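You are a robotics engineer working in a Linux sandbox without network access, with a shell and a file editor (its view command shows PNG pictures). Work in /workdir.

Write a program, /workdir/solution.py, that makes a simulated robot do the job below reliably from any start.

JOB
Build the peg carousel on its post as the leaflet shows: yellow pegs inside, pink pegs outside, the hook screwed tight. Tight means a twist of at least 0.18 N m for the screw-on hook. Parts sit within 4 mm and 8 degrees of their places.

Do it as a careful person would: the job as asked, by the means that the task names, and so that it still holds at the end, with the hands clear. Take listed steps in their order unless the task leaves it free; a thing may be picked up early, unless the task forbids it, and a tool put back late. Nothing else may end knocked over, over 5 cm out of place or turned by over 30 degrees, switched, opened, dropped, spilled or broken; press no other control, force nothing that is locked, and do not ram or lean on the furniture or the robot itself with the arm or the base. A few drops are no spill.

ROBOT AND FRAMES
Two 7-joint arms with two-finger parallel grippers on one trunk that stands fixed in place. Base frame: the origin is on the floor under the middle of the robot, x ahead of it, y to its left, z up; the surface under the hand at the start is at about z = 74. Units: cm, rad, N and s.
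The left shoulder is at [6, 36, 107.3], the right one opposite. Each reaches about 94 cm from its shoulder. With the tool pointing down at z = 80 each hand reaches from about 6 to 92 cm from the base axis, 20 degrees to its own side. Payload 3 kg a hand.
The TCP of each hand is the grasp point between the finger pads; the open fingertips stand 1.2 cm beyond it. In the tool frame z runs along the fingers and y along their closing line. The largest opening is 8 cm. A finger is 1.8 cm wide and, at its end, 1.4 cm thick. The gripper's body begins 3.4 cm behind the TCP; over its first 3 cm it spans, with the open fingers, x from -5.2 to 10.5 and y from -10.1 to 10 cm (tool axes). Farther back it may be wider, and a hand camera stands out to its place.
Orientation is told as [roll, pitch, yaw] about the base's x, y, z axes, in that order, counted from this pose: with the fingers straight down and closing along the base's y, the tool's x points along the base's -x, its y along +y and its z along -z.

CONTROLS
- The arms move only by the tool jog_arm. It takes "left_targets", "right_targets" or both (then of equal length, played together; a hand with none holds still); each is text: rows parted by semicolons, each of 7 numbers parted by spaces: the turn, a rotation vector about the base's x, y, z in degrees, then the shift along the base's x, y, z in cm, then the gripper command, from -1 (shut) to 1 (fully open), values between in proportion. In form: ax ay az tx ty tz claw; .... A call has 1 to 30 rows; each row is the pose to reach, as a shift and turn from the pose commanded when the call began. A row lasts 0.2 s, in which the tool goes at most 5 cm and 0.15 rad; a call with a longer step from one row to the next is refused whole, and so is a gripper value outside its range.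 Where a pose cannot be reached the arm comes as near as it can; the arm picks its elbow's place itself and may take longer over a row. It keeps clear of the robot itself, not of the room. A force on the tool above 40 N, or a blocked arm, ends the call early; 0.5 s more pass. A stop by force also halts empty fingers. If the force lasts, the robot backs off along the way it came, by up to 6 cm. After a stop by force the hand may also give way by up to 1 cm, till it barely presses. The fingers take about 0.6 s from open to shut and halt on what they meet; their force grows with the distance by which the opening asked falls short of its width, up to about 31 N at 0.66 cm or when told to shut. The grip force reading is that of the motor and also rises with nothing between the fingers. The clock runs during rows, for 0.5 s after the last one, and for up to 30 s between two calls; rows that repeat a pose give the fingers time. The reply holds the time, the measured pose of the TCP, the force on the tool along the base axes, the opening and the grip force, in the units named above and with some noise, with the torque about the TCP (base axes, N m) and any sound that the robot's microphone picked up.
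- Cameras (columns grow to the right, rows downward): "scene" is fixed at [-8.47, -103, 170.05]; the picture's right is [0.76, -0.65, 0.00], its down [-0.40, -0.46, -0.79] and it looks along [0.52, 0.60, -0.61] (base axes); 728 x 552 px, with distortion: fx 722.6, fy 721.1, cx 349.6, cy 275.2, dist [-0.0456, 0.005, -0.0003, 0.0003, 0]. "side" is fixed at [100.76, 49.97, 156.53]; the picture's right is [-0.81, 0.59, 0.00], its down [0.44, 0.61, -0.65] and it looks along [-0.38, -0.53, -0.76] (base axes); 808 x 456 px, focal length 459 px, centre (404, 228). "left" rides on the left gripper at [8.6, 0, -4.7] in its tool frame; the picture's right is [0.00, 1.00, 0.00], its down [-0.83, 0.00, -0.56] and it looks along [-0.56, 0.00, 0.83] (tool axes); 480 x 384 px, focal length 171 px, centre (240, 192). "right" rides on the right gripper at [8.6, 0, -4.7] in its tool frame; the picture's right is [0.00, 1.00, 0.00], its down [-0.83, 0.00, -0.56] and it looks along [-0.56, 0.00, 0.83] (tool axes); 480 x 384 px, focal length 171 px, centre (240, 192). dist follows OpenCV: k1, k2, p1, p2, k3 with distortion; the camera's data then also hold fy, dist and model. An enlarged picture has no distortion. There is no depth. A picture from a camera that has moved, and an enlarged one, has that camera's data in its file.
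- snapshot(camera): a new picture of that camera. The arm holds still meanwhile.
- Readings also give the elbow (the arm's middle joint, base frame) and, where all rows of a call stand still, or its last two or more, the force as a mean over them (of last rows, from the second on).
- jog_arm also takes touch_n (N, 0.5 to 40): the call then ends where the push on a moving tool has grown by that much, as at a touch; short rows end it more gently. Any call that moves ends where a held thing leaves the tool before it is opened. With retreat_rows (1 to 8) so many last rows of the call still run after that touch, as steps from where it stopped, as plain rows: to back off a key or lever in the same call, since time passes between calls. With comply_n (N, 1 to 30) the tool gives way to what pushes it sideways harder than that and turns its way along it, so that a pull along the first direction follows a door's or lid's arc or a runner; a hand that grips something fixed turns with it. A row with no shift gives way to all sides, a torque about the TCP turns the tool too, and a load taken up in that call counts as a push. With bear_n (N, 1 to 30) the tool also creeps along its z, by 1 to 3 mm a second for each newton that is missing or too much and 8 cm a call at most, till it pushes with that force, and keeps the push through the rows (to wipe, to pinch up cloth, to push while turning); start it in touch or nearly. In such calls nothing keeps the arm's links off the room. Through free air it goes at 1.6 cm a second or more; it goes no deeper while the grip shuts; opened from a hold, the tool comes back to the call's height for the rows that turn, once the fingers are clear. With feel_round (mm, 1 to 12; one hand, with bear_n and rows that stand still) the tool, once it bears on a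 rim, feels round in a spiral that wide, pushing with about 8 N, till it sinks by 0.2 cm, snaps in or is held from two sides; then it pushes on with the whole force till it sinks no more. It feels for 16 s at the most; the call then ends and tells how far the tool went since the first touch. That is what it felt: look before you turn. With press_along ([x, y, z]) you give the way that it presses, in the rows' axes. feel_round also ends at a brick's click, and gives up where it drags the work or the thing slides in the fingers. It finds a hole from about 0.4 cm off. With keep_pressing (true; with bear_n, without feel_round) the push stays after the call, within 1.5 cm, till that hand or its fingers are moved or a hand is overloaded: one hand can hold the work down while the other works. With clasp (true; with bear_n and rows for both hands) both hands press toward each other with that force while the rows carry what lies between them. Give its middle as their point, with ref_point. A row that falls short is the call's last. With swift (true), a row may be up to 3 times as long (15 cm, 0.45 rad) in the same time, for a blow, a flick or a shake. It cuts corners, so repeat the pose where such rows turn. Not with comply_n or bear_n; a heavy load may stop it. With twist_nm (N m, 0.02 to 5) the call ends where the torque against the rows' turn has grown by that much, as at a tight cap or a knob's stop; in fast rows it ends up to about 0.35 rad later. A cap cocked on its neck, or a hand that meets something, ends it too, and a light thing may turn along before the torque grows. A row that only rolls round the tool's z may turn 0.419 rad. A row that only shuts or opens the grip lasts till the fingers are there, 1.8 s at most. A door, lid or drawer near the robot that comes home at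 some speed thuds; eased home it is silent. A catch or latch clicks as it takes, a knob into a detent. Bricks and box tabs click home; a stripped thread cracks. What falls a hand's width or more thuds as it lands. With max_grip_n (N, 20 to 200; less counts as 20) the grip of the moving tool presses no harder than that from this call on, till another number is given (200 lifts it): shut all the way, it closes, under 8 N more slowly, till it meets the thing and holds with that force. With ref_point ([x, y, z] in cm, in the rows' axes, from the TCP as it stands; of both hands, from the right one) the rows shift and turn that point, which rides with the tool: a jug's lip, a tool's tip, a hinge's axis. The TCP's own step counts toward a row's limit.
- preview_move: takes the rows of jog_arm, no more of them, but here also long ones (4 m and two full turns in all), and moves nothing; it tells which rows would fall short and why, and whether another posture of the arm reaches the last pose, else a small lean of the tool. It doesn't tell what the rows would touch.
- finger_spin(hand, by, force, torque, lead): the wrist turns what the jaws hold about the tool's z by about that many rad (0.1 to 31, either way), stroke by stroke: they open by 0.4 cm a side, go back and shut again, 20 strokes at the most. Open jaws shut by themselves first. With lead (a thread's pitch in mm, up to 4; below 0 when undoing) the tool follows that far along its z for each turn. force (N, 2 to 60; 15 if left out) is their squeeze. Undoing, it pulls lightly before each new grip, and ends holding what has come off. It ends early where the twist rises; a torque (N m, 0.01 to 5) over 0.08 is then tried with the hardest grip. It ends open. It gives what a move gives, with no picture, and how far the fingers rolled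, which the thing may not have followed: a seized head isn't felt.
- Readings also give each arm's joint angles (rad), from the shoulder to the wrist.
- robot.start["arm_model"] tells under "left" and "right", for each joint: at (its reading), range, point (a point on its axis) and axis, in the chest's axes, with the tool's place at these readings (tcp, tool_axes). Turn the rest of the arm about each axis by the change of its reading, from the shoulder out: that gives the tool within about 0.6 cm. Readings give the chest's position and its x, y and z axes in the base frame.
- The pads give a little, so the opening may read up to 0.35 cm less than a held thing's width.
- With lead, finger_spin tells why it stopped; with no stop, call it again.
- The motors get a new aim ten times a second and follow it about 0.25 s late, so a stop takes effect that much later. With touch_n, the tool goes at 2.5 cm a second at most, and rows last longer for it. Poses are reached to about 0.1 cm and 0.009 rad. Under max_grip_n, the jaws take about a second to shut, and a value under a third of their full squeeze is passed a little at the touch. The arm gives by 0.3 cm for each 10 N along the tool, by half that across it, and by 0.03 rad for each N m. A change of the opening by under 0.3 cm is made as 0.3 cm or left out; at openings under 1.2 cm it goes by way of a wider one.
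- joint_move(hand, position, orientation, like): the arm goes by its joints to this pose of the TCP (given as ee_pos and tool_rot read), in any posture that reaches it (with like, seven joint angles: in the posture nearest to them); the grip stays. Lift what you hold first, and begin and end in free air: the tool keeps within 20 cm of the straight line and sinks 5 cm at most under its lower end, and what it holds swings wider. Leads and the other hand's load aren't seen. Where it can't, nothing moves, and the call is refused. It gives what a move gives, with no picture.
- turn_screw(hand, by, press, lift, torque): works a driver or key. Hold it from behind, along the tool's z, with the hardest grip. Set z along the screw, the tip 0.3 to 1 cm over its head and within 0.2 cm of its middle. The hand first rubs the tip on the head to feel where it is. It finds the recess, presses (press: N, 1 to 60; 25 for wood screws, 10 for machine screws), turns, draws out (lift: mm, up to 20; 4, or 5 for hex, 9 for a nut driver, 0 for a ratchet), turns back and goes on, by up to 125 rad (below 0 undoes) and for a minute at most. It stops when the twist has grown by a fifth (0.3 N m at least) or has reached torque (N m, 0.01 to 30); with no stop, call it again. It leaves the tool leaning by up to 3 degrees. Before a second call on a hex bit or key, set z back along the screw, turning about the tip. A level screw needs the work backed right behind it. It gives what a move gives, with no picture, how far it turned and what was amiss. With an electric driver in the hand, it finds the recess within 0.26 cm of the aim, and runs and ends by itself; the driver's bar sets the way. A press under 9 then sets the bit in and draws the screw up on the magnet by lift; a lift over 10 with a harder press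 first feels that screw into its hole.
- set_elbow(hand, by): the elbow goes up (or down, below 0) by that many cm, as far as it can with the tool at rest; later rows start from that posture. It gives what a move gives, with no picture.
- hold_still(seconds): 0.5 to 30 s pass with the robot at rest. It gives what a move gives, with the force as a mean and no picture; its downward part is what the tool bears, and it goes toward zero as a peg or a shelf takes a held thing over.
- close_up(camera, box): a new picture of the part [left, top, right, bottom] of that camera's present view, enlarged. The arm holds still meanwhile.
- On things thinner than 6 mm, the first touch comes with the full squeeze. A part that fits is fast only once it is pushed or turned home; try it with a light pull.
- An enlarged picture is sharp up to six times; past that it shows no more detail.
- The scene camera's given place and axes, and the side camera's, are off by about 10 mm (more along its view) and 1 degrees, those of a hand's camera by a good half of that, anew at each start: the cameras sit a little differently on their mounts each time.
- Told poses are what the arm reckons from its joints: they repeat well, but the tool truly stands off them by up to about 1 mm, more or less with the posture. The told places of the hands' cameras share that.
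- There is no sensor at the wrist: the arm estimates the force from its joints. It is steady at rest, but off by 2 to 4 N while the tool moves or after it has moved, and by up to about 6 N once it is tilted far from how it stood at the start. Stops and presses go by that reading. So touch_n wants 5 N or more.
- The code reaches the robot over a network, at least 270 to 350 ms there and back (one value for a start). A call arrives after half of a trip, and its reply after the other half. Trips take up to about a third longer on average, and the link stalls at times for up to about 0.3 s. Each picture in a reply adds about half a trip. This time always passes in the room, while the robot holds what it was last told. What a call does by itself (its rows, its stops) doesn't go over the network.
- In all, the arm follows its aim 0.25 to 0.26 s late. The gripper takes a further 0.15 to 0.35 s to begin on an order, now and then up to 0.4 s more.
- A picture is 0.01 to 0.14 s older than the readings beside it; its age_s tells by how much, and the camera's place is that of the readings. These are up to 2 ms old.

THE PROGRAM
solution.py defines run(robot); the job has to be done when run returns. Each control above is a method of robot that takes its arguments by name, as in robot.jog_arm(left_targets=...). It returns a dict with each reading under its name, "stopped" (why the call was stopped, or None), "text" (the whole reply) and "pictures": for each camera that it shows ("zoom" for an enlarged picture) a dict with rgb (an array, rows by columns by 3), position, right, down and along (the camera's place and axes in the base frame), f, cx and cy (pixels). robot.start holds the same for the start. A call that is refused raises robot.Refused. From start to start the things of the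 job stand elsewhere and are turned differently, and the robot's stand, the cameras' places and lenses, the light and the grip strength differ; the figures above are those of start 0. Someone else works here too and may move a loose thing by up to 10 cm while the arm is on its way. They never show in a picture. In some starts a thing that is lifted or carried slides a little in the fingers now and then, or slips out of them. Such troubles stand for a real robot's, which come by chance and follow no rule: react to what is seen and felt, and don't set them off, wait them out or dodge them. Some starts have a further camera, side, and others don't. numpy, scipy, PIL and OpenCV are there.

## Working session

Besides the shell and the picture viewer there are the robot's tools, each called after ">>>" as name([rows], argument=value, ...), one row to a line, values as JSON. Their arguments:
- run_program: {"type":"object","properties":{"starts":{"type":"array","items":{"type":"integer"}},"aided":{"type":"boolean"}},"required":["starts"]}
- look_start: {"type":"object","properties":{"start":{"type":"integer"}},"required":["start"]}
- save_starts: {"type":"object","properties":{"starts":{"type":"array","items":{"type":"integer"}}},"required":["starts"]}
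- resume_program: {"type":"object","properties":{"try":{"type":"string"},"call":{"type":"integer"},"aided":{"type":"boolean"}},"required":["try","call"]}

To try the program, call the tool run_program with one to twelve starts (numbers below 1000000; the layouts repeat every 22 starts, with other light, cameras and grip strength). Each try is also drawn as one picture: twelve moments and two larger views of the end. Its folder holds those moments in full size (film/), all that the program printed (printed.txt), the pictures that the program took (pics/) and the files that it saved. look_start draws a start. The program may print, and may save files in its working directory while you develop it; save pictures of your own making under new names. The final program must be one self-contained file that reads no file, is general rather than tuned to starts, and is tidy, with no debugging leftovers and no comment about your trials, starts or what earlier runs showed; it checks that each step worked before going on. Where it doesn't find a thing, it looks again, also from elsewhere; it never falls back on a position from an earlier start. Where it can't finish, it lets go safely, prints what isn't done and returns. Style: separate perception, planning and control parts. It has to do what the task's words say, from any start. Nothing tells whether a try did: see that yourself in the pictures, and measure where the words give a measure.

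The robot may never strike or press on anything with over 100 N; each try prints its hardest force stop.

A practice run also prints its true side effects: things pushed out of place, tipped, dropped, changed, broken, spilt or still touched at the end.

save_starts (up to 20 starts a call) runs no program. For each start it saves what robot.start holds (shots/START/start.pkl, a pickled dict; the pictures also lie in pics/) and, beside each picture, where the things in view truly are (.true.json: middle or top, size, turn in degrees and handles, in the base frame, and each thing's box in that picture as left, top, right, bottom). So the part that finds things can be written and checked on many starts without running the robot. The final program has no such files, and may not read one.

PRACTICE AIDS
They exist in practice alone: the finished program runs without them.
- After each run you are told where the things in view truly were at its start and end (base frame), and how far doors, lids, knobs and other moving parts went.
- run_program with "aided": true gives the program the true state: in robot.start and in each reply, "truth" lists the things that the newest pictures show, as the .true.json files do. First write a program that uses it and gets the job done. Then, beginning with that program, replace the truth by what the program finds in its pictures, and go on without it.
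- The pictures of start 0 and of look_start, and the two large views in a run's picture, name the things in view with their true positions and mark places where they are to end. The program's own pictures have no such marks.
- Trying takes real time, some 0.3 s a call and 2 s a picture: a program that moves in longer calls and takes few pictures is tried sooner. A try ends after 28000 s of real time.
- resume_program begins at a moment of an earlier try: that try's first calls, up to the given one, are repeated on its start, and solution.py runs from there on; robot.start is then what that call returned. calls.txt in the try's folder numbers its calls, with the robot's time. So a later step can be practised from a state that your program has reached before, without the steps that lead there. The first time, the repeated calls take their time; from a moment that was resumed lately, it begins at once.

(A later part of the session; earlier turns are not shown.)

```bash
cd /workdir; cat src/g_plan.py
```

```text
# ======================================================================================================================
# Planning, part 3: how each part gets from where it lies to its place
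# ======================================================================================================================

@dataclass(eq=False)
class Site:
    """A place to grip a part. The jaws close along a given line of the part, or else along any line across its z.
    The fingertips go no more than `sink` below it. Where it `aligns`, jaws that come askew turn the part straight."""
    point: tuple
    width: float
    cost: float
    closing: np.ndarray = None
    sink: float = 0.6
    aligns: bool = False


HOOK_TOP = HOOK_RING_MIDDLE + HOOK_RING_RADIUS
SITES = {
    PEG: [Site((0, 0, -2.75), 1.56, 0.0), Site((0, 0, -3.1), 1.56, 0.15, aligns=True), Site((0, 0, -0.6), 2.2, 0.1),
          Site((0, 0, -4.3), 1.1, 0.35, aligns=True), Site((0, 0, -PEG_LENGTH / 2), PEG_LENGTH, 0.8, Z)],
    ARM: [*(Site((x, 0, 0.6), ARM_WIDTH, cost, Y, aligns=x < 9)
            for x, cost in ((4, 0.0), (5.5, 0.1), (7.5, 0.3), (9.5, 0.5), (11.4, 0.8))),
          *(Site((x, 0, 0.6), ARM_THICKNESS, 0.2, Z, 1.2) for x in (3.2, 8, 11.4)),
          Site((0, 0, 1.9), 1.86, 0.5, Y, 1.2), Site((0, 0, 2.1), 2.05, 0.7, X)],
    HUB: [Site((0, 0, 6.6), 1.6, 0.0, sink=0.55), Site((0, 0, 1.1), 3.7, 0.2, sink=1.5)],
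    HOOK: [Site((0, 0, 1.9), 3.0, 0.0, sink=1.5), Site((0, 0, HOOK_TOP - 0.25), 2 * HOOK_WIRE, 0.2, Y, 1.5),
           Site((0, 0, 0.25), 5.8, 0.5, sink=1.5), Site((0, 0, 3.5), 2 * HOOK_WIRE, 0.5, Y, 1.5)],
}
GRADES, AWKWARD = (-1, 0.3, 0.7, 1.3, 9), 2.3
FINISHED_CAROUSEL = Shape([lathe([(7.0, 16.5), (14.5, 16.5)], 16)], spacing=0.8)
HOVER, LET_GO, STAND_OFF, LIFT = 1.5, 1.4, 6.0, Z * 7
STROKE, SCREW_OPENING, TIGHT = np.pi, 6.5, 0.31


@dataclass
class Grip:
    """A tool pose at a part, which takes up `span` between the open jaws, and lies at `rest` once they are shut."""
    site: Site
    tool: np.ndarray
    rest: np.ndarray
    span: float
    cost: float


@dataclass
class Hold:
    """A part in a hand; `grip` is the tool's pose in the part's frame."""
    hand: str
    part: Thing
    site: Site
    grip: np.ndarray
    unsure: bool = False

    @property
    def load(self):
        """Points on the part, in the tool's frame."""
        return apply(inverse(self.grip), self.part.shape.rough_skin)

    @property
    def endways(self):
        """Whether the part's z runs along the fingers."""
        return self.grip[2, 2] < -0.95


@dataclass
class Pick:
    """A tool pose at a part on the table, with the jaws' opening and the shift by which the hand comes and goes."""
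    hold: Hold
    tool: np.ndarray
    opening: float
    way: np.ndarray
    cost: float

    @property
    def hover(self):
        return shifted(self.tool, self.way)


@dataclass
class Push:
    """A shove for a part: from a tool pose by `stroke`; the hand comes and goes along `way`."""
    hand: str
    part: Thing
    tool: np.ndarray
    stroke: np.ndarray
    way: np.ndarray
    cost: float


@dataclass
class Seat:
    """A free place on a carrier, in its frame, and the tool's pose once the part is in it."""
    carrier: Thing
    place: np.ndarray
    tool: np.ndarray
    cost: float


def closing_lines(site, at, headings):
    """The lines along which the jaws may close on a site of a part at that pose, each with a cost."""
    axis = at[:3, 2]
    if site.closing is not None:
        line = at[:3, :3] @ site.closing
        return [(unit(line * (1, 1, abs(line[2]) > 0.25)), 0.0)] if abs(line[2]) < 0.6 else []
    if abs(axis[2]) > 0.95:
        return [(at[:3, :3] @ heading(angle), 0.0) for angle in headings]
    return [(rot(axis * roll) @ unit(np.cross(axis, Z)), 2 * abs(roll)) for roll in (0, -0.17, 0.17)]


def grips_on(shape, at, floor, headings=all_round(12, 0.5), sites=None):
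    """Ways to grip a part at that pose with the fingertips over a floor, the plainest first."""
    grips = []
    for site in sites or SITES[shape]:
        point = apply(at, site.point)
        lowest_tip = max(floor + 0.15, point[2] - site.sink)
        for (line, cost), side in itertools.product(closing_lines(site, at, headings), (1, -1)):
            y = side * line
            for pitch in np.radians(range(-60, 61, 15)):
                z = rot(y * pitch) @ unit(y * y[2] - Z)
                tool = pose(point, np.column_stack([np.cross(y, z), y, z]))
                rise = max(0, lowest_tip + fingertip_depth(tool[None], site.width + 1.2)[0] - point[2])
                if FINGER_REACH * np.cos(pitch) + 0.8 * abs(np.sin(pitch)) - rise > 0.25:
                    grips.append(Grip(site, shifted(tool, Z * rise), at, site.width,
                                      site.cost + cost + 0.3 * abs(pitch) + 0.8 * pitch ** 2))
    if grips:
        tools, widths = np.array([grip.tool for grip in grips]), [grip.span for grip in grips]
        grips = itertools.compress(grips, finger_clearance(tools, widths, apply(at, shape.skin)) > -0.25)
    return sorted(grips, key=lambda grip: grip.cost)


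def skewed_grips(part):
    """Grips on a part that lies flat, with the jaws askew to it."""
    grips, skin = [], part.skin()
    flat = skin[:, 2].max() < TABLE + (2.5 if part.shape is PEG else ARM_SOCKET_TOP + 0.3)
    for site, skew in itertools.product(SITES[part.shape], (-0.75, -0.5, -0.25, 0.25, 0.5, 0.75)):
        if flat and site.aligns:
            rest = twisted(part.at, np.r_[0, 0, 0, Z * skew], apply(part.at, site.point))
            for grip in grips_on(part.shape, rest, TABLE, sites=[site]):
                x, y, z = np.abs(apply(inverse(grip.tool), skin)).T
                grip.span, grip.cost = 2 * y[(x < 1.2) & (z < 3.4)].max(), grip.cost + GRADES[3] + abs(skew)
                grips += [grip] * int(grip.span < MAX_OPENING - 0.8 and abs(grip.tool[2, 1]) < 0.1)
    return grips


def along(tools, ways, shares):
    """Each tool pose at these shares of its way, as one list."""
    out = np.repeat(tools, len(shares), axis=0)
    out[:, :3, 3] += (np.broadcast_to(ways, (len(tools), 3))[:, None] * np.reshape(shares, (-1, 1))).reshape(-1, 3)
    return out


def least(values, count):
    """The least of each run of values, where they make up `count` equal runs."""
    return values.reshape(count, -1).min(1)


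def finger_skin(opening):
    one = FINGER.skin + Y * opening / 2
    return np.vstack([one, one * (1, -1, 1)])


def beside(hold, others):
    """Those of the (cost, hold) options in which a second hand can come to the part and the first hand leave it."""
    if not others or hold.site.width + LET_GO > MAX_OPENING:
        return []
    tools = np.array([inverse(hold.grip) @ other.grip for _, other in others])
    widths = np.array([other.site.width for _, other in others])
    giver = np.vstack([GRIPPER_BODY.rough_skin, finger_skin(hold.site.width), finger_skin(hold.site.width + LET_GO)])
    body, tips = np.full((2, len(tools)), np.inf)
    for share, coming in itertools.product((0, 0.15, 0.3, 0.6, 1), (False, True)):
        good = np.flatnonzero((body > 0.9) & (tips > 0.25))
        if len(good):
            passing = along(tools[good], STAND_OFF * (-tools[good, :3, 2] if coming else Z), [share])
            body[good] = np.minimum(body[good], body_clearance(passing, giver))
            tips[good] = np.minimum(tips[good], finger_clearance(passing, widths[good] + LET_GO * coming, giver))
    tightness = 0.4 * np.maximum(2.5 - body, 0) + np.maximum(0.6 - tips, 0) + 0.05 * (1 - np.abs(tools[:, 1, 1]))
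    good = np.flatnonzero((body > 0.9) & (tips > 0.25))
    return sorted(((others[k][0] + tightness[k], others[k][1]) for k in good), key=lambda option: option[0])


def all_spins(options, count):
    """The (cost, hold) options, those on a round site at so many turns about it."""
    return [(cost, Hold(hold.hand, hold.part, hold.site, turn(Z * spin) @ hold.grip))
            for cost, hold in options for spin in (all_round(count) if hold.site.closing is None else [0])]


class Pusher:
    """What a hand shoves with: its shut fingers, or the blade of a peg that it holds by the head."""

    def __init__(self, hand, hold=None):
        self.hand, self.hold = hand, hold
        self.opening, self.radius = (hold.site.width, 0.6) if hold else (0.0, 1.45)
        self.points = apply(inverse(hold.grip), PEG.skin[::12]) if hold else finger_skin(0)[::4]
        self.tip = apply(inverse(hold.grip), Z * (0.6 - PEG_LENGTH)) if hold else Z * 0.7

    def turns(self, yaw):
        """Tool poses with the tip just over the table at the origin, each with a cost."""
        leans = [np.zeros(3), *(lean * heading(yaw + way) for lean in (0.1, 0.22, 0.4, 0.6, 0.8, 1.0) for way in all_round(8))]
        tools = np.array([turn(lean) @ downward((0, 0, 0), yaw + spin) @ pose(-self.tip) for lean in leans for spin in all_round(8)])
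        tools[:, 2, 3] += TABLE + 0.25 - lowest(tools, self.points)
        return tools, 0.6 * np.linalg.norm(leans, axis=1).repeat(8)


class Planner:
    """Plans among some things as they stand now. The hand that isn't working is taken to be parked."""

    def __init__(self, rig, scene, mishaps, things=None):
        self.rig, self.scene, self.chains, self.mishaps = rig, scene, rig.chains, mishaps
        self.things = scene.present() if things is None else things
        self.wall = scene.table.high[0] + 1 if scene.table else 200.0
        self.memory = {}

    def among(self, things):
        return Planner(self.rig, self.scene, self.mishaps, things)

    def remembered(self, key, work):
        if key not in self.memory:
            self.memory[key] = work()
        return self.memory[key]

    def room(self, hand, *without):
        def work():
            chain, other = self.chains[OTHER[hand]], Thing("gripper", gripper_shape(MAX_OPENING), PARKED[OTHER[hand]])
            things = [thing for thing in self.things if thing not in without]
            return Room([other, *things], self.wall, chain.skin(chain.best_postures(other.at)[0]))

        return self.remembered((hand, *(thing for thing in without if thing in self.things)), work)

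    def route(self, hand, target, opening, hold):
        """From where the hand is now, past the other arm as that stands now. A load stays over the table if it can."""
        rig, other = self.rig, OTHER[hand]
        things, load = [*self.things, rig.gripper(other)], None
        if hold and hold.hand == hand:
            load = hold.load
        elif hold:
            things.append(hold.part.moved(rig.tool(other) @ inverse(hold.grip)))
        room = Room(things, self.wall, self.chains[other].skin(rig.joints(other)))
        routes = Router(self.chains[hand], room, opening, load).routes(rig.tool(hand), rig.joints(hand), target)
        first = next(routes, None)
        if first is None or load is None:
            return first
        return next((route for route in itertools.chain([first], routes) if self.keeps_over_table(route.path)), first)

    def keeps_over_table(self, path):
        margins = self.scene.table.margin(path[:, :3, 3])
        return margins.min() > min(margins[0], margins[-1], 8) - 2

    def within_reach(self, hand, tools):
        """Whether the arm is long enough to put its wrist behind each tool pose."""
        return np.linalg.norm(tools[:, :3, 3] - 20.7 * tools[:, :3, 2] - self.chains[hand].points[0], axis=1) < 81

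    def strain(self, hand, tools, ways, room):
        """How awkward it is for the arm to be at each tool pose and a way off it; infinite where it can't be."""
        chain = self.chains[hand]
        costs = np.full(len(tools), np.inf)
        ways = np.broadcast_to(ways, (len(tools), 3))
        index = np.flatnonzero(self.within_reach(hand, tools))
        if len(index):
            postures, cost = chain.best_postures(tools[index])
            lifted, reached = chain.solve(along(tools[index], ways[index], [1]), postures)
            free = np.minimum(room.for_arm(chain, postures), room.for_arm(chain, lifted)) > 0.7
            costs[index] = np.where(reached & free, np.maximum(cost, chain.strain(lifted)[0]), np.inf)
        for failed in (tool for which, tool in self.mishaps if which == hand):
            off = failed[:3, 3] - tools[:, :3, 3]
            off -= ways * np.clip((off * ways).sum(1) / (ways ** 2).sum(1), 0, 1)[:, None]
            far, alike = np.linalg.norm(off, axis=1), np.abs(tools - failed)[:, :3, :3].max((1, 2)) < 0.2
            costs += 0.35 * (far < 4) + 1.0 * (far < 1.5) * alike
        return costs

    # Looking

    def lookout(self, hands, places, weights, earlier, hold):
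        """A hand, and a pose from which it sees much of these places, turned unlike the earlier poses.
        A hand that holds a part does the looking itself, from low over the table."""
        tools, gains = lookouts(self.scene.table, self.things, places, weights)
        for tool in earlier:
            gains = gains * np.minimum(0.1 + (1 - tools[:, :3, 1] @ tool[:3, 1]), 1)
        if hold:
            hands, safe = [hold.hand], (self.scene.table.margin(tools[:, :3, 3]) > 10) & (tools[:, 2, 3] < TABLE + 22)
            gains = gains * (0.05 + safe)
        options = []
        for hand in hands:
            reach = np.linalg.norm(tools[:, :2, 3] - self.chains[hand].points[0, :2], axis=1)
            index = np.argsort(-gains * (reach < 78) * (reach > 25))[:150]
            index = index[self.room(hand).for_travel(tools[index], MAX_OPENING, hold and hold.load) > 2.5]
            merits = gains[index] / (1 + self.strain(hand, tools[index], Z, self.room(hand)))
            options += [(merit, hand, tools[k]) for merit, k in zip(merits, index) if merit > 0]
        return max(options, key=lambda option: option[0])[1:] if options else None

    # Picking

    def lifts_freely(self, part, at, way):
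        """Whether the part can leave a pose along a way without catching on what it doesn't stand in already."""
        lifted = part.moved(at)
        for other in near(part, self.things, 2 + np.linalg.norm(way)):
            points = other.skin()
            points = points[np.linalg.norm(points - lifted.middle - way / 2, axis=1)
                            < part.shape.radius + np.linalg.norm(way) / 2]
            if len(points) and not self.scene.stands_in(part, other):
                gaps = [lifted.distance(points - share * way).min() for share in np.linspace(0, 1, 12)]
                if gaps[0] > -0.35 and min(gaps) < min(gaps[0], 0) - 0.25:
                    return False
        return True

    def access(self, hand, part, grips, ways):
        """For each grip, the best opening for coming in along its way, and a cost for how tight that is."""
        room, count = self.room(hand, part), len(grips)
        tools, spans = np.array([grip.tool for grip in grips]), np.array([grip.span for grip in grips])
        passing = along(tools, ways, (0, 0.12, 0.3, 0.55, 1))
        body = least(np.minimum(room.for_body(passing), body_clearance(passing, part.skin()) + 0.4), count)
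< truncated lines 313-501 >
...h in (hold, other):
            free = np.flatnonzero(np.isfinite(costs))
            tools = ats[free] @ each.grip
            costs[free] += self.strain(each.hand, tools, -STAND_OFF * tools[:, :3, 2], room)
        return costs

    def handover(self, hold, options):
        """For one of the (cost, hold) options: the other hand's hold, and the part's pose at the meeting."""
        for _, other in options[:4]:
            cost, at = self.meeting(hold, other)
            if cost < 6:
                return other, at
        return None

    def cost_to_mount(self, hold, handovers=1):
        """Directly, or else with up to so many handovers."""
        if self.seats(hold):
            return self.seats(hold)[0].cost
        extra = 0.0 if hold.part.shape.rolls else 2.0
        options = (handovers > 0 and self.takeovers(hold)) or (handovers > 1 and self.relays(hold))
        return options[0][0] + extra if options else np.inf

    def pick_to_mount(self, parts):
        """A pick of one of the parts from which it can be mounted, with as few handovers as may be."""
        picks = (self.best_pick(parts, lambda hold: self.cost_to_mount(hold, handovers))
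                 for handovers in range(parts[0].shape.rolls, 3))
        return next(filter(None, picks), None)

    # Moving things aside

    def when_finished(self, things):
        """A planner for these things with the whole carousel standing among them."""
        fixed = [thing for thing in things if thing.state != "mounted"]
        return self.among([*fixed, Thing("carousel", FINISHED_CAROUSEL, self.scene.the("post").at)])

    def easy_picks(self, part):
        return (pick for grade in (0, 1) for pick in self.graded_picks(part, grade) if pick.way[2] == LIFT[2] and pick.cost < 1.6)

    def off_post(self, part):
        return np.linalg.norm((part.skin() - self.scene.the("post").middle)[:, :2], axis=1).min()

    def would_be_trapped(self):
        """The loose parts that the finished carousel would keep the hands from."""
        parts = self.scene.loose_parts()
        later = self.when_finished([thing for thing in self.things if thing not in parts])
        return [part for part in sorted(parts, key=self.off_post) if part.shape is not HUB
                and (self.off_post(part) < 15 or self.off_post(part) < 27 and not any(later.easy_picks(part)))]

    def cost_to_lay(self, hold):
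        """A small cost for the hand that the part is best not left with."""
        return 0.5 * (hold.hand != ("left" if hold.part.shape.rolls else "right"))

    def blocker(self, parts):
        """A pick of a loose part that keeps the hands from one of these."""
        for part in parts:
            gaps = {other: other.distance(part.skin()).min() for other in near(part, self.scene.loose_parts(), 10)}
            close = [other for other in sorted(gaps, key=gaps.get) if gaps[other] < (10 if other.middle[2] > TABLE + 2 else 3.5)]
            for count in range(1, len(close) + 1):
                freed = self.among([thing for thing in self.things if thing not in close[:count]]).best_pick([part])
                if freed and freed.cost < AWKWARD:
                    pick = self.best_pick([other for other in close[count - 1::-1] if len(other.lay_at) < 4])
                    if pick:
                        return pick
                    break
        return None

    def effort(self, hand, places):
        """A cost for how far out or close in these places are for a hand."""
        far = np.linalg.norm((places - self.chains[hand].points[0])[..., :2], axis=-1)
        return np.maximum(far - 64, 0) ** 2 / 200 + np.maximum(34 - far, 0) ** 2 / 50

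    def confinement(self, places, round_post=27):
        """A cost for how near these places are to tall things, to the post and to the table's edge."""
        tall = np.min([thing.distance(places) for thing in self.things if thing.middle[2] > TABLE + 2.2], axis=0)
        off_post = np.linalg.norm((places - self.scene.the("post").middle)[:, :2], axis=1)
        return (0.1 * np.maximum(10 - tall, 0) + 0.05 * np.maximum(round_post - off_post, 0)
                + 0.05 * np.maximum(12 - self.scene.table.margin(places), 0))

    def laying(self, hold):
        """A pose to let go of the part in, on the table at the origin, in which the hand stands most upright."""
        kind = kinds()[hold.part.kind]
        if kind.shape is PEG:
            slants = [(twisted(kind.usual[0], np.r_[0, 0, 0, Y * tilt], Z * TABLE), cost)
                      for tilt, cost in ((0, 0), (0.25, 0.06), (-0.25, 0.06), (0.5, 0.17), (-0.5, 0.17))]
            options = [(shifted(at, Z * (TABLE - lowest(at[None], PEG.corners)[0])) @ turn(Z * spin), cost)
                       for at, cost in slants for spin in all_round(24)]
        else:
            options = [(rest, cost) for rests, cost in ((kind.usual, 0), (kind.rare, 0.4)) for rest in rests]
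        return min(options, key=lambda option: (option[0] @ hold.grip)[2, 2] + option[1])[0]

    def takers(self, part):
        """For each hand, the share of the free places that a part of this kind can get to once that hand picks it up."""
        counts = {}
        for hand in HANDS:
            mounter = OTHER[hand] if part.shape.rolls else hand
            if self.scene.free_places(part.kind):
                counts[hand] = max((len(self.seats(hold)) for _, hold in self.mounting_holds(mounter, part)), default=0)
            else:
                counts[hand] = np.linalg.norm(self.chains[mounter].points[0] - self.scene.the("post").middle) ** -3
        return {hand: count / max(*counts.values(), 1e-9) for hand, count in counts.items()}

    def spot(self, hold):
        """A pick in reverse: where to lay the part so that it is out of the way and easy to go on with."""
        hand, part, scene = hold.hand, hold.part, self.scene
        places = scene.open_places(2.5, 4) + Z * (TABLE + 1)
        places = places[self.effort(hand, places) < 1.7]
        later = np.min([self.effort(each, places) + 2 * (1 - share) for each, share in self.takers(part).items()], axis=0)
        costs = 0.5 * self.effort(hand, places) + np.minimum(later, 3) + self.confinement(places)
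        costs += 0.008 * np.linalg.norm(places - self.rig.tool(hand)[:3, 3], axis=1)
        costs += sum(np.linalg.norm(places - before, axis=1) < 7 for before in part.lay_at)
        turns = np.array([turn(Z * yaw) for yaw in all_round(12)]) @ self.laying(hold)
        outlines = places[:, None, None] * (1, 1, 0) + np.array([apply(at, part.shape.core[:10]) for at in turns])
        free = self.room(hand).tree.query(outlines, distance_upper_bound=5)[0].min(2)
        off_post = np.linalg.norm((outlines - scene.the("post").middle)[..., :2], axis=3).min(2)
        costs = costs[:, None] + 0.3 * np.maximum(4 - free, 0)
        costs[(free < 1.6) | (off_post < 17.5) | (scene.table.margin(outlines).min(2) < 2.5)] = np.inf
        fallback = None
        for _ in range(16 if turns[0, 2, :3] @ hold.grip[:3, 2] < -0.4 else 0):
            best = costs.min(1).argmin()
            ats = [shifted(at, places[best] * (1, 1, 0)) for at in turns]
            for lay in self.lays(hold, ats, costs[best] - costs.min())[:3] if np.isfinite(costs.min()) else ():
                fallback = fallback or lay
                if self.can_go_on(part.moved(lay.tool @ inverse(hold.grip))):
                    return lay
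            costs[np.linalg.norm(places - places[best], axis=1) < 5] += 0.7
        return fallback

    def lays(self, hold, ats, costs):
        """The ways to lay the part down at these poses, the best first."""
        tools, room = np.array(ats) @ hold.grip, self.room(hold.hand)
        opening = min(hold.site.width + LET_GO, MAX_OPENING)
        tools[:, 2, 3] = np.maximum(tools[:, 2, 3] + 0.05, TABLE + 0.15 + fingertip_depth(tools, opening))
        body = least(room.for_body(along(tools, LIFT, (0, 0.3, 1))), len(tools))
        fingers = finger_clearance(tools, opening, room.fine)
        costs = costs + self.strain(hold.hand, tools, LIFT, room)
        costs += 0.3 * np.maximum(2.5 - body, 0) + 0.5 * np.maximum(1.5 - fingers, 0)
        return [Pick(hold, tools[k], opening, LIFT, costs[k]) for k in np.argsort(costs)
                if costs[k] < 3.5 and min(body[k], fingers[k]) > 0.6]

    def can_go_on(self, part):
        """Whether a part that lies so can be mounted, or, before its turn, be picked up beside the finished carousel."""
        if self.scene.free_places(part.kind):
            return self.best_pick([part], self.cost_to_mount, (0, 1)) is not None
        later, takers = self.remembered("later", lambda: self.when_finished(self.things)), self.takers(part)
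        return any(takers[pick.hold.hand] > 0.5 for pick in later.easy_picks(part))

    # Pushing

    def stuck_parts(self):
        """The loose parts that no hand could pick up well, even with the others out of the way."""
        def work():
            bare = self.among([thing for thing in self.things if thing not in parts])
            picks = {part: bare.best_pick([part]) for part in parts}
            return [part for part, pick in picks.items() if pick is None or pick.cost > AWKWARD]

        parts = self.scene.loose_parts()
        return self.remembered("stuck", work)

    def exposure(self, place):
        """A cost for how hard a part is to get at there."""
        round_post = 27 if self.scene.of("hub", "mounted") else 0
        return 2 * self.confinement(place[None], round_post)[0] + min(self.effort(hand, place) for hand in HANDS)

    def strokes(self, part):
        """Shifts that would take the part farther into the open, past the fixed things, each with a cost."""
        core, loose = apply(part.at, part.shape.core), self.scene.loose_parts()
        fixed = [thing for thing in near(part, self.things, 20) if thing not in loose]
        touching = min([0.3, *(thing.distance(core).min() for thing in fixed)])
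        for angle, length in itertools.product(yaw_of(self.scene.the("rack").at) + all_round(16), (4, 8, 13, 19)):
            stroke = length * heading(angle)
            swept = np.vstack([core + share * stroke for share in np.linspace(0, 1, length)])
            cost = self.exposure(part.middle + stroke)
            if (cost < self.exposure(part.middle) + 0.2 and self.scene.table.margin(part.middle + stroke) > 9
                    and all(thing.distance(swept).min() > touching - 0.2 for thing in fixed)):
                shoved = sum(other.distance(swept).min() < 0.5 for other in near(part, loose, length))
                yield cost + 0.03 * length + 0.4 * shoved, stroke

    def shoves(self, part, radius):
        """Lines for a pusher of that radius, each as a cost, a start behind the part and a stroke; the best first."""
        low = part.skin()[part.skin()[:, 2] < TABLE + 2.4] - part.middle
        options = []
        for cost, stroke in self.remembered((part, "strokes"), lambda: list(self.strokes(part))):
            ahead, aside, lines = unit(stroke), np.cross(Z, unit(stroke)), []
            for offset in np.arange(-3, 3.1, 0.3):
                off_line = np.abs(low @ aside - offset)
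                if (off_line < 0.3).any():
                    back = (low[off_line < radius + 0.35] @ ahead).min() - radius - 0.55
                    run_up = (low[off_line < 0.65 * radius] @ ahead).min() - 0.7 * radius - back
                    start = (part.middle + back * ahead + offset * aside) * (1, 1, 0)
                    if self.room("left").fine_tree.query(start + Z * (TABLE + 0.8))[0] > 0.6 * radius + 0.3:
                        lines.append((cost + 0.5 * abs(offset) + 0.15 * run_up, start, stroke + run_up * ahead))
            options += sorted(lines, key=lambda line: line[0])[:2]
        return sorted(options, key=lambda option: option[0])

    def push(self, parts, pushers):
        """A way to shove one of the parts, which can't be gripped, out into the open."""
        for part in parts:
            best = None
            for cost, start, stroke in self.shoves(part, pushers[0].radius)[:40]:
                if best and best.cost < cost + 0.7:
                    break
                pushes = [push for pusher in pushers for push in self.pushes(pusher, part, start, stroke, cost)]
                best = min([*pushes, *[best] * bool(best)], key=lambda push: push.cost, default=None)
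            if best:
                return best
        return None

    def pushes(self, pusher, part, start, stroke, cost):
        """The turns in which a hand can set the pusher down at a place and take it along a stroke."""
        hand = pusher.hand
        room, fixed = self.room(hand), self.room(hand, *self.scene.loose_parts())
        tools, costs = self.remembered(pusher, lambda: pusher.turns(yaw_of(self.scene.the("rack").at)))
        tools = along(tools, start, [1])
        ways = np.where(tools[:, 2, 2:3] < -0.7, LIFT, -12 * tools[:, :3, 2])
        index = np.flatnonzero(self.within_reach(hand, tools) & self.within_reach(hand, along(tools, stroke, [1])))
        for ahead, up in ((0, 0), (1, 0), (0.5, 0), (0.25, 0), (0.75, 0), *itertools.product((0, 1), (0.15, 0.4, 1))):
            for free in (lambda at: (fixed if ahead else room).for_load(at, pusher.points, True) > 0.2,
                         lambda at: room.for_body(at) > 0.5,
                         lambda at: finger_clearance(at, pusher.opening, fixed.fine) > 0.2):
                if len(index):
                    index = index[free(along(tools[index], ahead * stroke + up * ways[index], [1]))]
        index = index[np.argsort(costs[index])[:60]]
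        ends = [self.strain(hand, along(tools[index], stroke, [ahead]), ways[index], room) for ahead in (0, 1)]
        return [Push(hand, part, tools[k], stroke, ways[k], cost + costs[k] + strain)
                for k, strain in zip(index, np.maximum(*ends)) if strain < 3]

    def head_hold(self, hand, peg):
        grip = grips_on(PEG, np.eye(4), -PEG_HEAD, [np.pi / 2])[0]
        return Hold(hand, peg, grip.site, grip.tool)

    def head_takeovers(self, hold):
        """Holds in which the other hand can take a peg out of this one to shove with it."""
        return beside(hold, all_spins([(0.0, self.head_hold(OTHER[hold.hand], hold.part))], 24))

    def borrowing(self, parts, pegs):
        """A pick of one of the pegs with which, perhaps after a handover, a hand can shove one of the parts."""
        def onward(hold):
            hand = hold.hand if hold.endways else OTHER[hold.hand]
            push = self.remembered(("shove", hand), lambda: self.push(parts, [Pusher(hand, self.head_hold(hand, hold.part))]))
            options = push and ([(-1.0, hold)] if hold.endways else self.head_takeovers(hold))
            return push.cost + options[0][0] + 1 if options else np.inf

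        return self.best_pick([peg for peg in pegs if peg not in parts], onward, (0, 1))
```

```bash
cd /workdir; cat src/d_find.py
```

```text
# ======================================================================================================================
# Perception, part 2: finding the things on the table and keeping track of them
# ======================================================================================================================

TABLE = 74.0


def resting(shape, down, play=0.0):
    """The pose on the table with that side of the shape down, after it has tipped by up to `play` along its z."""
    down = unit(down)
    downs = unit(down + np.tan(np.linspace(-play, play, 201))[:, None] * unit(Z - down * down[2]))
    heights = ((shape.corners - shape.middle) @ downs.T).max(0)
    axes = frame(-downs[heights.argmin()], Z if abs(down[2]) < 0.9 else X).T
    return pose(Z * (TABLE + heights.min()) - axes @ shape.middle, axes)


@dataclass(eq=False)
class Kind:
    """How to find things of one kind: how many there are, what shows their colour, and how they may rest."""
    name: str
    shape: Shape
    colour: str
    count: int
    anchor: tuple
    step: float
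    headings: np.ndarray
    room: np.ndarray
    usual: list
    rare: list = ()
    play: float = 0.12
    rolls: tuple = ()
    coloured: np.ndarray = None
    inset: float = -2.0
    doubt: float = 0.0

    def __post_init__(self):
        self.coloured = self.shape.core if self.coloured is None else self.coloured

    def surround(self, rest):
        """Points on the ground round a thing that rests so, in its own frame."""
        corners = apply(rest, self.shape.corners)
        floor, ways = corners[:, 2].min(), polygon(24)
        foot = corners[corners[:, 2] < floor + 8, :2]
        ring = foot[(foot @ ways.T).argmax(0)] + 1.2 * ways
        lengths = np.r_[0, np.linalg.norm(np.roll(ring, -1, axis=0) - ring, axis=1).cumsum()]
        even = [np.interp(all_round(32) / (2 * np.pi) * lengths[-1], lengths, np.r_[line, line[0]]) for line in ring.T]
        ring = np.column_stack([*even, np.full(32, floor)])
        return apply(inverse(rest), ring[ring[:, 0] < 0] if self.name == "leaflet" else ring)


@lru_cache(None)
def kinds():
    def rolled(shape, angles, lean=0.0):
        return [resting(shape, heading(angle) + lean * Z, 0.45) for angle in angles]

    upright, lying = [pose(Z * TABLE)], rolled(PEG, [np.pi / 2])
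    propped = [twisted(lying[0], np.r_[Z * lift, Y * tilt], Z * (TABLE + 0.8)) for lift, tilt in ((0.7, 0.25), (0.7, -0.25), (1.2, 0))]
    peg = dict(anchor=(0, 0, -2.2), step=0.4, headings=all_round(24), room=LYING, usual=lying,
               rare=[*propped, resting(PEG, Z)], rolls=(0.8, 1.57, 2.35))
    return {kind.name: kind for kind in [
        Kind("leaflet", LEAFLET, "white", 1, (1.5, 0, 3), 1.2, np.linspace(-0.25, 0.25, 11), STANDING, upright, play=0.05, inset=6),
        Kind("rack", RACK, "wood", 1, (0, 2.5, 5.5), 1.0, all_round(24, 0.5), STANDING, upright, inset=6, doubt=0.1),
        Kind("post", POST, "wood", 1, (3, 3, 0.5), 0.6, all_round(24), STANDING, upright, rolls=(np.pi / 2,),
             coloured=Shape([PLATE], [rim(polygon(8) * 2.4, 0, 0, 0)]).core, inset=8, doubt=0.1),
        Kind("hub", HUB, "white", 1, (0, 0, 2.7), 0.5, all_round(24), LYING, upright,
             [*rolled(HUB, [0, np.pi / 6], 1.0), *rolled(HUB, [0], -1.0), resting(HUB, 0.55 * heading(np.pi / 6) + Z)], 0.55),
        Kind("arm", ARM, "blue", 6, (8, 0, 0.6), 0.5, all_round(48), LYING, upright,
             [resting(ARM, Y), resting(ARM, -Y), resting(ARM, Z + 0.14 * X)]),
        Kind("hook", HOOK, "white", 1, (0, 0, 1.4), 0.45, all_round(24), LYING, rolled(HOOK, all_round(8)) + upright),
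        Kind("yellow peg", PEG, "yellow", 6, **peg),
        Kind("pink peg", PEG, "pink", 6, **peg)]}


def table_grey(view):
    """The camera's colour for the table, which fills most of the picture right below it."""
    places = np.array(list(itertools.product(np.arange(0, 22.0, 0.5), np.arange(-18, 18.0, 0.5), [0])))
    colours = sample(view.blurred(1.4), view.project(places + (*view.eye[:2], TABLE))[0])
    shares = colours / (colours.sum(1, keepdims=True) + 1)
    plain = colours[np.abs(shares - 1 / 3).max(1) < 0.075]
    return np.median(plain[plain.sum(1) <= np.percentile(plain.sum(1), 75)], axis=0)


def sighting(thing, view, others):
    """The share of the thing that the view takes in, and the share of that which shows the thing's colour."""
    points = apply(thing.at, kinds()[thing.kind].coloured)
    seen = view.frames(points)
    seen[seen] = ~view.blocked(points[seen], [other for other in others if other is not thing])
    return seen.mean(), sample(view.colour(thing.colour), view.project(points[seen])[0]).mean() if seen.any() else 0.0


def best_views(thing, views, others, count):
    """The views that show the thing best."""
    def worth(view):
        seen, shown = sighting(thing, view, others)
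        return (seen > 0.3 and shown > 0.45) * seen ** 2 * shown * np.sqrt(view.f) / np.linalg.norm(thing.middle - view.eye)

    return [view for score, view in sorted(((worth(view), view) for view in views), key=lambda pair: -pair[0])[:count] if score]


class Search:
    """The search of some pictures for things that the known ones don't explain. Parts may lie on the post's plate."""

    def __init__(self, views, known):
        self.views, self.known = views, list(known)
        covers = [Thing(thing.kind, POST_BUT_PLATE, thing.at) if thing.shape is POST else thing for thing in known]
        self.weights = [view.sharpness(TABLE) * ~(view.cover(view.blockers, 3) | view.cover(covers, 2)) for view in views]

    def add(self, thing):
        self.known.append(thing)
        self.weights = [weight * ~view.cover([thing], 2) for view, weight in zip(self.views, self.weights)]

    def evidence(self, *colours):
        """For each view, its weighted say on these colours as the real part and the weight as the imaginary part."""
        def shown(view, names):
            return sum((view.colour(name) for name in names), np.float32(0)).clip(0, 1)

        covers = ("white", *VIVID) if colours == ("wood",) else ()
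        return [np.pad(weight * (1 - shown(view, covers)) * (shown(view, colours) + np.complex64(1j)), 1)
                for view, weight in zip(self.views, self.weights)]

    def fused(self, evidence, poses, points):
        """What the views together say of each point for each pose; a half where none of them sees it."""
        total = sum(view.look_up(image, poses, points) for view, image in zip(self.views, evidence))
        return (total.real + 0.02) / (total.imag + 0.04)

    def candidates(self, kind, rests, places):
        """Poses at which the thing's colour fills its outline, with the share of table round each and its rest's number."""
        inside, outside = self.evidence(kind.colour), self.evidence("grey", *VIVID)
        found = [(np.empty((0, 4, 4)), np.empty(0), np.empty(0))]
        for number, rest in enumerate(rests):
            seeds = places[self.fused(inside, pose(Z * apply(rest, kind.anchor)[2])[None], places)[0] > 0.55]
            ring = kind.surround(rest)
            for angle in kind.headings:
                poses = np.tile(turn(Z * angle) @ rest, (len(seeds), 1, 1))
                poses[:, :2, 3] = seeds[:, :2] - poses[:, :2, :3] @ kind.anchor
                poses = poses[self.fused(inside, poses, kind.coloured[:10]).mean(1) > 0.45]
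                found.append((poses, self.fused(outside, poses, ring).mean(1), np.full(len(poses), number)))
        return (np.concatenate(column) for column in zip(*found))

    def find(self, kind, rests, places, most, view_count):
        """Further things of that kind, best first."""
        poses, around, numbers = self.candidates(kind, rests, places)
        found, failures = [], 0
        while len(found) < most and len(poses) and failures < 3:
            filled = self.fused(self.evidence(kind.colour), poses, kind.coloured).mean(1)
            scores = filled - 0.4 * (1 - around)
            likely = (filled > 0.6 - kind.doubt) & (scores > 0.45 - kind.doubt)
            poses, around, numbers, scores = poses[likely], around[likely], numbers[likely], scores[likely]
            groups = [(np.flatnonzero(numbers == number), 1 + (len(rests) < 6)) for number in range(len(rests))]
            best = sorted({index[k] for index, count in [(np.arange(len(poses)), 4), *groups]
                           for k in distinct(poses[index], scores[index], kind.shape, 0.4 * kind.shape.radius, count)})
            tries = [self.judged(kind, poses[k], scores[k], view_count) for k in best]
            worth, thing = max(tries, key=lambda trial: trial[0], default=(0, None))
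            if worth > 0.6 - kind.doubt:
                self.add(thing)
                found.append(thing)
            elif best:
                middles = poses[:, :3, :3] @ kind.shape.middle + poses[:, :3, 3]
                untried = np.linalg.norm(middles[:, None] - middles[best], axis=2).min(1) > 0.5 * kind.shape.radius
                poses, around, numbers, failures = poses[untried], around[untried], numbers[untried], failures + 1
        return found

    def judged(self, kind, at, score, view_count):
        thing = Thing(kind.name, kind.shape, at, kind.colour)
        thing.views = best_views(thing, self.views, self.known, view_count)
        if not thing.views:
            return 0.0, thing
        others = near(thing, self.known, 12)
        agreement = locate(thing, thing.views, 1.3 * kind.step, kind.play, kind.room, others, rolls=kind.rolls)
        if kind.shape.rolls and len(thing.views) > 1:
            propped = thing.moved(thing.at)
            fit([propped], thing.views, [LEANING], (0.7, 0.4, 0.2, 0.1), others)
            agreement, thing.at = max((agreement, thing.at), (edge_agreement(propped, thing.views, others) - 0.03, propped.at),
                                      key=lambda option: option[0])
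        return 0.75 * agreement + 0.25 * score - 0.3 * intrusion(thing, others), thing


def near(thing, things, within):
    """The other things that may come within that distance of a thing."""
    return [other for other in things if other is not thing
            and np.linalg.norm(other.middle - thing.middle) < within + other.shape.radius + thing.shape.radius]


def intrusion(thing, others):
    """How much deeper the thing would reach into the others than errors of measuring explain."""
    return max([0, *(-0.2 - other.distance(apply(thing.at, thing.shape.core)).min() for other in others)])


def rivals(part):
    """The ways of resting on the table in which the part would look much the same from above."""
    def bearing(at):
        return np.arctan2(*at[1::-1, 0 if part.shape is ARM else 2])

    kind = kinds()[part.kind]
    poses = [turn(Z * (bearing(part.at) - bearing(rest))) @ rest for rest in (*kind.usual, *kind.rare)]
    return [part.moved(shifted(at, (part.middle - apply(at, part.shape.middle)) * (1, 1, 0))) for at in poses]


def shows_colour(thing, views, others):
    return thing.colour not in VIVID or max(sighting(thing, view, others)[1] for view in views) > 0.45


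class Table:
    """The table's outline, from where the pictures show its grey."""

    def __init__(self, views):
        search = Search(views, [])
        xs, ys = np.arange(15.0, 125), np.arange(-100.0, 100)
        cells = np.array(list(itertools.product(xs, ys, [TABLE])))
        grey = search.fused(search.evidence("grey", *VIVID), pose()[None], cells).reshape(len(xs), len(ys)) > 0.7
        grey = cv2.morphologyEx(grey.astype(np.uint8), cv2.MORPH_OPEN, np.ones((5, 5), np.uint8))
        _, labels, stats, _ = cv2.connectedComponentsWithStats(grey)
        cells = cells[((stats[labels, cv2.CC_STAT_AREA] > 400) & (grey > 0)).ravel(), :2]
        self.low, self.high = np.percentile(cells, (0.3, 99.7), axis=0)

    def margin(self, points):
        """How far inside the outline the points lie."""
        return np.minimum(points[..., :2] - self.low, self.high - points[..., :2]).min(-1)

    def places(self, step, margin):
        xs, ys = (np.arange(low + margin, high - margin, step) for low, high in zip(self.low, self.high))
        return np.stack(np.meshgrid(xs, ys, [0.0]), -1).reshape(-1, 3)


class Scene:
    """What is known of the table and the things."""
    FIXTURES = ("leaflet", "rack", "post")

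    def __init__(self):
        self.things, self.table = [], None

    def of(self, kind, state=None):
        return [thing for thing in self.things if thing.kind == kind and state in (None, thing.state)]

    def the(self, kind):
        return self.of(kind)[0]

    def present(self):
        return [thing for thing in self.things if thing.state != "held"]

    def loose_parts(self):
        return [thing for thing in self.things if thing.state == "loose" and thing.kind not in self.FIXTURES]

    def free_places(self, kind):
        """The places on the carousel so far that wait for a part of that kind, each as its carrier and a pose on that."""
        fitting, taken = FITTINGS[kind], [part.at[:3, 3] for part in self.of(kind, "mounted")]
        carriers = self.of(fitting.carrier, None if fitting.carrier in self.FIXTURES else "mounted")
        return [(carrier, place) for carrier in carriers for place in fitting.places
                if all(np.linalg.norm((carrier.at @ place)[:3, 3] - other) > 2 for other in taken)]

    @staticmethod
    def stands_in(part, other):
        """Whether the part is upright in a hole of the other thing, or on a pin of it."""
        return part.at[2, 2] > 0.95 and part.middle[2] > TABLE + 3 and (other.kind in ("rack", "post") or other.state == "mounted")

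    def lack(self, kind):
        return kind.count - len(self.of(kind.name))

    def missing(self, names=None):
        return [kind for kind in kinds().values() if self.lack(kind) > 0 and (names is None or kind.name in names)]

    def open_places(self, step, margin):
        """A grid over the table, but for what lies under or behind the leaflet."""
        places = self.table.places(step, margin)
        for leaflet in self.of("leaflet"):
            ahead, aside, _ = apply(inverse(leaflet.at), places).T
            places = places[(ahead < -1.2) | (np.abs(aside) > LEAFLET_WIDTH / 2 + 1.2 + 0.4 * ahead)]
        return places

    def discover(self, views, names=None, view_count=3):
        """Looks for the things that are not accounted for: on the carousel, then as they mostly rest, then as they seldom do."""
        if self.of("hub", "mounted"):
            self.find_mounted(views)
        if not self.missing(names):
            return
        search = Search(views, self.present())
        for seldom in (False, True):
            for kind in self.missing(names):
                if kind.shape is PEG and not seldom:
                    self.find_pegs_in_holes(search, kind, self.carousel_holes(kind))
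                places = self.open_places(kind.step, kind.inset)
                self.things += search.find(kind, kind.rare if seldom else kind.usual, places, self.lack(kind), view_count)
                if kind.shape is PEG and not seldom:
                    self.find_pegs_in_holes(search, kind, self.rack_holes())

    def find_mounted(self, views):
        """Looks for missing parts other than pegs in their places."""
        for kind in self.missing(["hub", "arm", "hook"]):
            places = self.free_places(kind.name)
            places += [(hub, pose(Z * HUB_SHOULDER)) for hub, _ in places if kind.shape is HOOK]
            for carrier, place in places:
                tries = [Thing(kind.name, kind.shape, carrier.at @ place @ turn(Z * spin), kind.colour, state="mounted")
                         for spin in (all_round(6) if kind.shape.rolls else [0])]
                homed = (part for part in tries if self.lack(kind)
                         and self.sits_home(part, carrier, place, best_views(part, views, self.present(), 2)))
                self.things += itertools.islice(homed, 1)

    def rack_holes(self):
        return [(rack, rack.at @ pose(hole + Z * PEG_IN_RACK), "loose") for rack in self.of("rack") for hole in RACK_HOLES]

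    def carousel_holes(self, kind):
        return [(arm, arm.at @ place, "mounted" if name == kind.name else "loose")
                for name in ("yellow peg", "pink peg") for arm, place in self.free_places(name)]

    def find_pegs_in_holes(self, search, kind, holes):
        """Each hole is given as its carrier, a peg's pose in it and that peg's state."""
        if not holes or not self.lack(kind):
            return
        head = PEG.core[PEG.core[:, 2] > -PEG_HEAD]
        standing = [thing for thing in search.known if thing.shape is not RACK and thing.shape is not ARM]
        over = Search(search.views, [thing for thing in standing if thing.middle[2] > TABLE + 3])
        for carrier, at, state in holes:
            free = all(thing.distance(apply(at, head)).min() > 0 for thing in search.known if thing is not carrier)
            if free and self.lack(kind) and over.fused(over.evidence(kind.colour), at[None], head).mean() > 0.7:
                peg = Thing(kind.name, PEG, at, kind.colour, state=state)
                peg.views = best_views(peg, search.views, [], 3) or search.views[-1:]
                fit([peg], None, [leeway((0.1, 0.1, 0.3), (0.02, 0.02, 0.1))], (0.4, 0.2, 0.1), search.known)
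                if edge_agreement(peg, peg.views, search.known, 0.12) > 0.55:
                    search.add(peg)
                    self.things.append(peg)

    def discover_aloft(self, views):
        """Looks for missing parts on the post, and on top of the carousel's arms and of the rack."""
        self.find_mounted(views)
        for shelves, height in ((self.of("rack"), RACK_TOP), (self.of("arm", "mounted"), ARM_THICKNESS)):
            for kind in self.missing(FITTINGS) if shelves else ():
                top = np.mean([shelf.at[2, 3] for shelf in shelves]) + height
                places = self.table.places(kind.step, 0)
                places = places[np.min([shelf.distance(places + Z * top) for shelf in shelves], axis=0) < 2.5]
                search = Search(views, [thing for thing in self.present() if thing not in shelves and thing.shape is not POST])
                rests = [shifted(rest, Z * (top - TABLE)) for rest in kind.usual]
                self.things += search.find(kind, rests, places, self.lack(kind), 3)

    def adjust(self, views, cameras, reaches):
        """Fits how the cameras sit on their mounts, along with the things that the views share."""
        things = [thing for thing in self.things if thing.kind != "leaflet"]
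        for thing in things:
            thing.views = best_views(thing, views, self.things, len(views)) or thing.views
        rooms = [LEANING if thing.shape.rolls and len(thing.views) > 2 else kinds()[thing.kind].room for thing in things]
        fit(things, None, rooms, reaches, self.of("leaflet"), cameras)

    def sightings(self, views, shift):
        """Where each view by itself shows the rack, the post and the arms."""
        found = []
        for view, thing in itertools.product(views, self.of("rack") + self.of("post") + self.of("arm")):
            others = near(thing, self.things, 10)
            if sighting(thing, view, others)[0] > 0.7 and view.f / np.linalg.norm(thing.middle - view.eye) > 3:
                trial = thing.moved(thing.at)
                if locate(trial, [view], shift, 0.03, leeway((1, 1, 0.6), (0.01, 0.01, 0.1)), others) > 0.7:
                    found.append((thing, view, trial.at))
        return found

    def calibrate(self, views, cameras):
        """Learns the cameras' true places from the fixtures and the arms, and then from all that is found with them."""
        reconcile(self.sightings(views, 2.4), cameras)
        self.discover(views, ["arm"], 1)
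        reconcile(self.sightings(views, 1.2), cameras)
        self.adjust(views, cameras, (0.25, 0.15))
        self.things = self.of("rack") + self.of("post")
        self.discover(views)
        post = self.the("post")
        locate(post, post.views[:3], 0.15, 0.02, STANDING, near(post, self.things, 10), rolls=kinds()["post"].rolls)
        self.adjust(views, cameras, (0.15, 0.12))

    def whereabouts(self, middle, spread):
        """Places on the table where parts may lie, weighted by their nearness to a point."""
        rack, places = self.the("rack"), self.open_places(2.5, 0) + Z * (TABLE + 0.8)
        places = places[(rack.distance(places + Z * 4.8) > 1.5) & (places[:, 0] < self.the("leaflet").at[0, 3] + 4)]
        ways = polygon(40)
        along_rack = ways / np.abs(ways / np.add(RACK_HALF, 1)).max(1, keepdims=True)
        places = np.vstack([places, apply(rack.at, np.column_stack([along_rack, np.full(len(ways), 0.8)]))])
        return places, 1 / (1 + (np.linalg.norm((places - middle)[:, :2], axis=1) / spread) ** 4)

    def suspicion(self, views, places):
        """From 0 to 1, whether a missing part may lie at each place, for all that the views show."""
        search = Search(views, self.present())
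        colours = search.evidence(*{kind.colour for kind in self.missing()})
        shown = search.fused(colours, pose()[None], places)[0] if views else 0.5
        return shown * (np.min([thing.distance(places) for thing in self.present()], axis=0) > 0.3)

    def refit(self, thing, views, shift, angle, room, also=(), without=None, enough=0.68, pivot=None):
        """Looks for the thing close to where it should be, and moves it there if it is seen. Gives how well, or 0."""
        others = [other for other in (*near(thing, self.present(), 20), *also) if other is not without]
        over_table = lowest(thing.at[None], thing.shape.corners)[0] - TABLE
        trial = thing.moved(shifted(thing.at, -Z * over_table * (over_table < 0.4)))
        agreement = locate(trial, views, shift, angle, room, others, pivot, kinds()[thing.kind].rolls * thing.shape.rolls)
        if agreement < enough or not shows_colour(trial, views, others):
            return 0.0
        thing.at, thing.views = trial.at, views
        return agreement

    def identify(self, part, view):
        """Settles from a close picture how a loose part lies, trying all ways in case of doubt. Tells whether it could."""
        def fitted(trial, room=PROPPED, shift=1.0):
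            return self.refit(trial, [view], shift, 0.25, room, without=part, enough=0.4) - 0.3 * intrusion(trial, others), trial

        kind, others = kinds()[part.kind], near(part, self.present(), 20)
        tries = [fitted(part.moved(part.at))]
        if tries[0][0] < 0.92:
            places = self.table.places(kind.step, kind.inset)
            places = places[np.linalg.norm((places - part.middle)[:, :2], axis=1) < part.shape.radius + 2]
            found = Search([view], others).find(kind, [*kind.usual, *kind.rare], places, 1, 1)
            tries += [fitted(trial) for base in (part, *found) for trial in rivals(base)]
            for _, trial in sorted(tries, key=lambda option: -option[0])[:4]:
                agreement, leaning = fitted(trial.moved(trial.at), LEANING, 0.3)
                touching = any(other.distance(leaning.skin()).min() < 0.3 for other in others)
                tries += [(agreement - 0.03, leaning)] * int(touching and leaning.skin()[:, 2].min() > TABLE - 0.3)
        agreement, best = max(tries, key=lambda option: option[0])
        part.sure = agreement > 0.68
        if part.sure:
            part.at, part.views = best.at, [view]
        return part.sure

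    def turn_mounted(self, angle, but=None):
        """Notes that the carousel has turned anticlockwise within its play on the post."""
        axis = self.the("hub").at[:3, 3]
        for part in (thing for thing in self.things if thing.state == "mounted" and thing is not but):
            part.at = twisted(part.at, np.r_[0, 0, 0, Z * angle], axis)

    def see_arm(self, arm, views, also=()):
        """Refits a mounted arm, which may have turned with the carousel. Tells whether it is seen."""
        return bool(self.refit(arm, views, 0.3, 0.15, CARRYING, also, pivot=pose(self.the("hub").at[:3, 3])))

    def see_carrier(self, carrier, views, part):
        """Refits what the part goes on, as far as the views show that, and with it the rest of the carousel."""
        before, also = carrier.at, [part] * (part not in self.present())
        if max(sighting(carrier, view, [*also, *self.present()])[0] for view in views) < 0.3:
            return
        if carrier.shape is not ARM:
            self.refit(carrier, views, 0.55, 0.08, CARRYING, also)
        elif self.see_arm(carrier, views, also):
            old, new = (complex(*(apply(at, X * ARM_END) - self.the("hub").at[:3, 3])[:2]) for at in (before, carrier.at))
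            self.turn_mounted(np.angle(new / old), carrier)

    def sits_home(self, part, carrier, place, views):
        """Whether the views show the part in its place on a carrier. It is looked for there, and where it was thought to be."""
        home = spun(carrier.at @ place, part.at) if part.shape.rolls else carrier.at @ place
        for trial in (part.moved(part.at), part.moved(home)) if views else ():
            if self.refit(trial, views, 0.4, 0.1, SETTLING, without=part, enough=0.52 if part.shape is PEG else 0.68):
                part.at, part.views = trial.at, views
                far, angle = gap(spun(part.at, home) if part.shape.rolls else part.at, home)
                if far < 0.55 and angle < 0.14:
                    return True
        return False

    def twist_on_post(self):
        """By what angle the arms' ends stand anticlockwise of their places, on average."""
        hub = self.the("post").at @ FITTINGS["hub"].places[0]
        ends = np.array([apply(inverse(hub) @ arm.at, X * ARM_HOLES["pink"]) for arm in self.of("arm", "mounted")])
        return np.angle(((ends[:, 0] + 1j * ends[:, 1]) ** 6).sum()) / 6

    def see_in_hand(self, part, tool, views):
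        """The same for a held part, which can only have slid and swung between the pads."""
        trial, room = part.moved(part.at), leeway((0.6, 0.08, 0.6), (0.04, 0.25, 0.03), tool[:3, :3])
        agreement = locate(trial, views, 1.8, 0.4, room, pivot=tool @ turn(X * np.pi / 2), rolls=kinds()[part.kind].rolls)
        if agreement > 0.6:
            part.at = trial.at
        return agreement > 0.6

    def review(self, view, also=()):
        """Takes in a new picture: follows what has shifted, forgets what is gone and finds it anew."""
        for thing in [*self.loose_parts(), *self.of("rack")]:
            others = [*near(thing, self.present(), 20), *also]
            seen, shown = sighting(thing, view, others)
            sharp = view.f / np.linalg.norm(thing.middle - view.eye) > 3.5
            if seen < 0.6 or not sharp or (shown > 0.5 and edge_agreement(thing, [view], others, 0.15) > 0.62):
                continue
            if not self.refit(thing, [view], 1.8, 0.35, kinds()[thing.kind].room, also) and (shown < 0.45 or seen > 0.9):
                self.things.remove(thing)
        self.discover([view])
```

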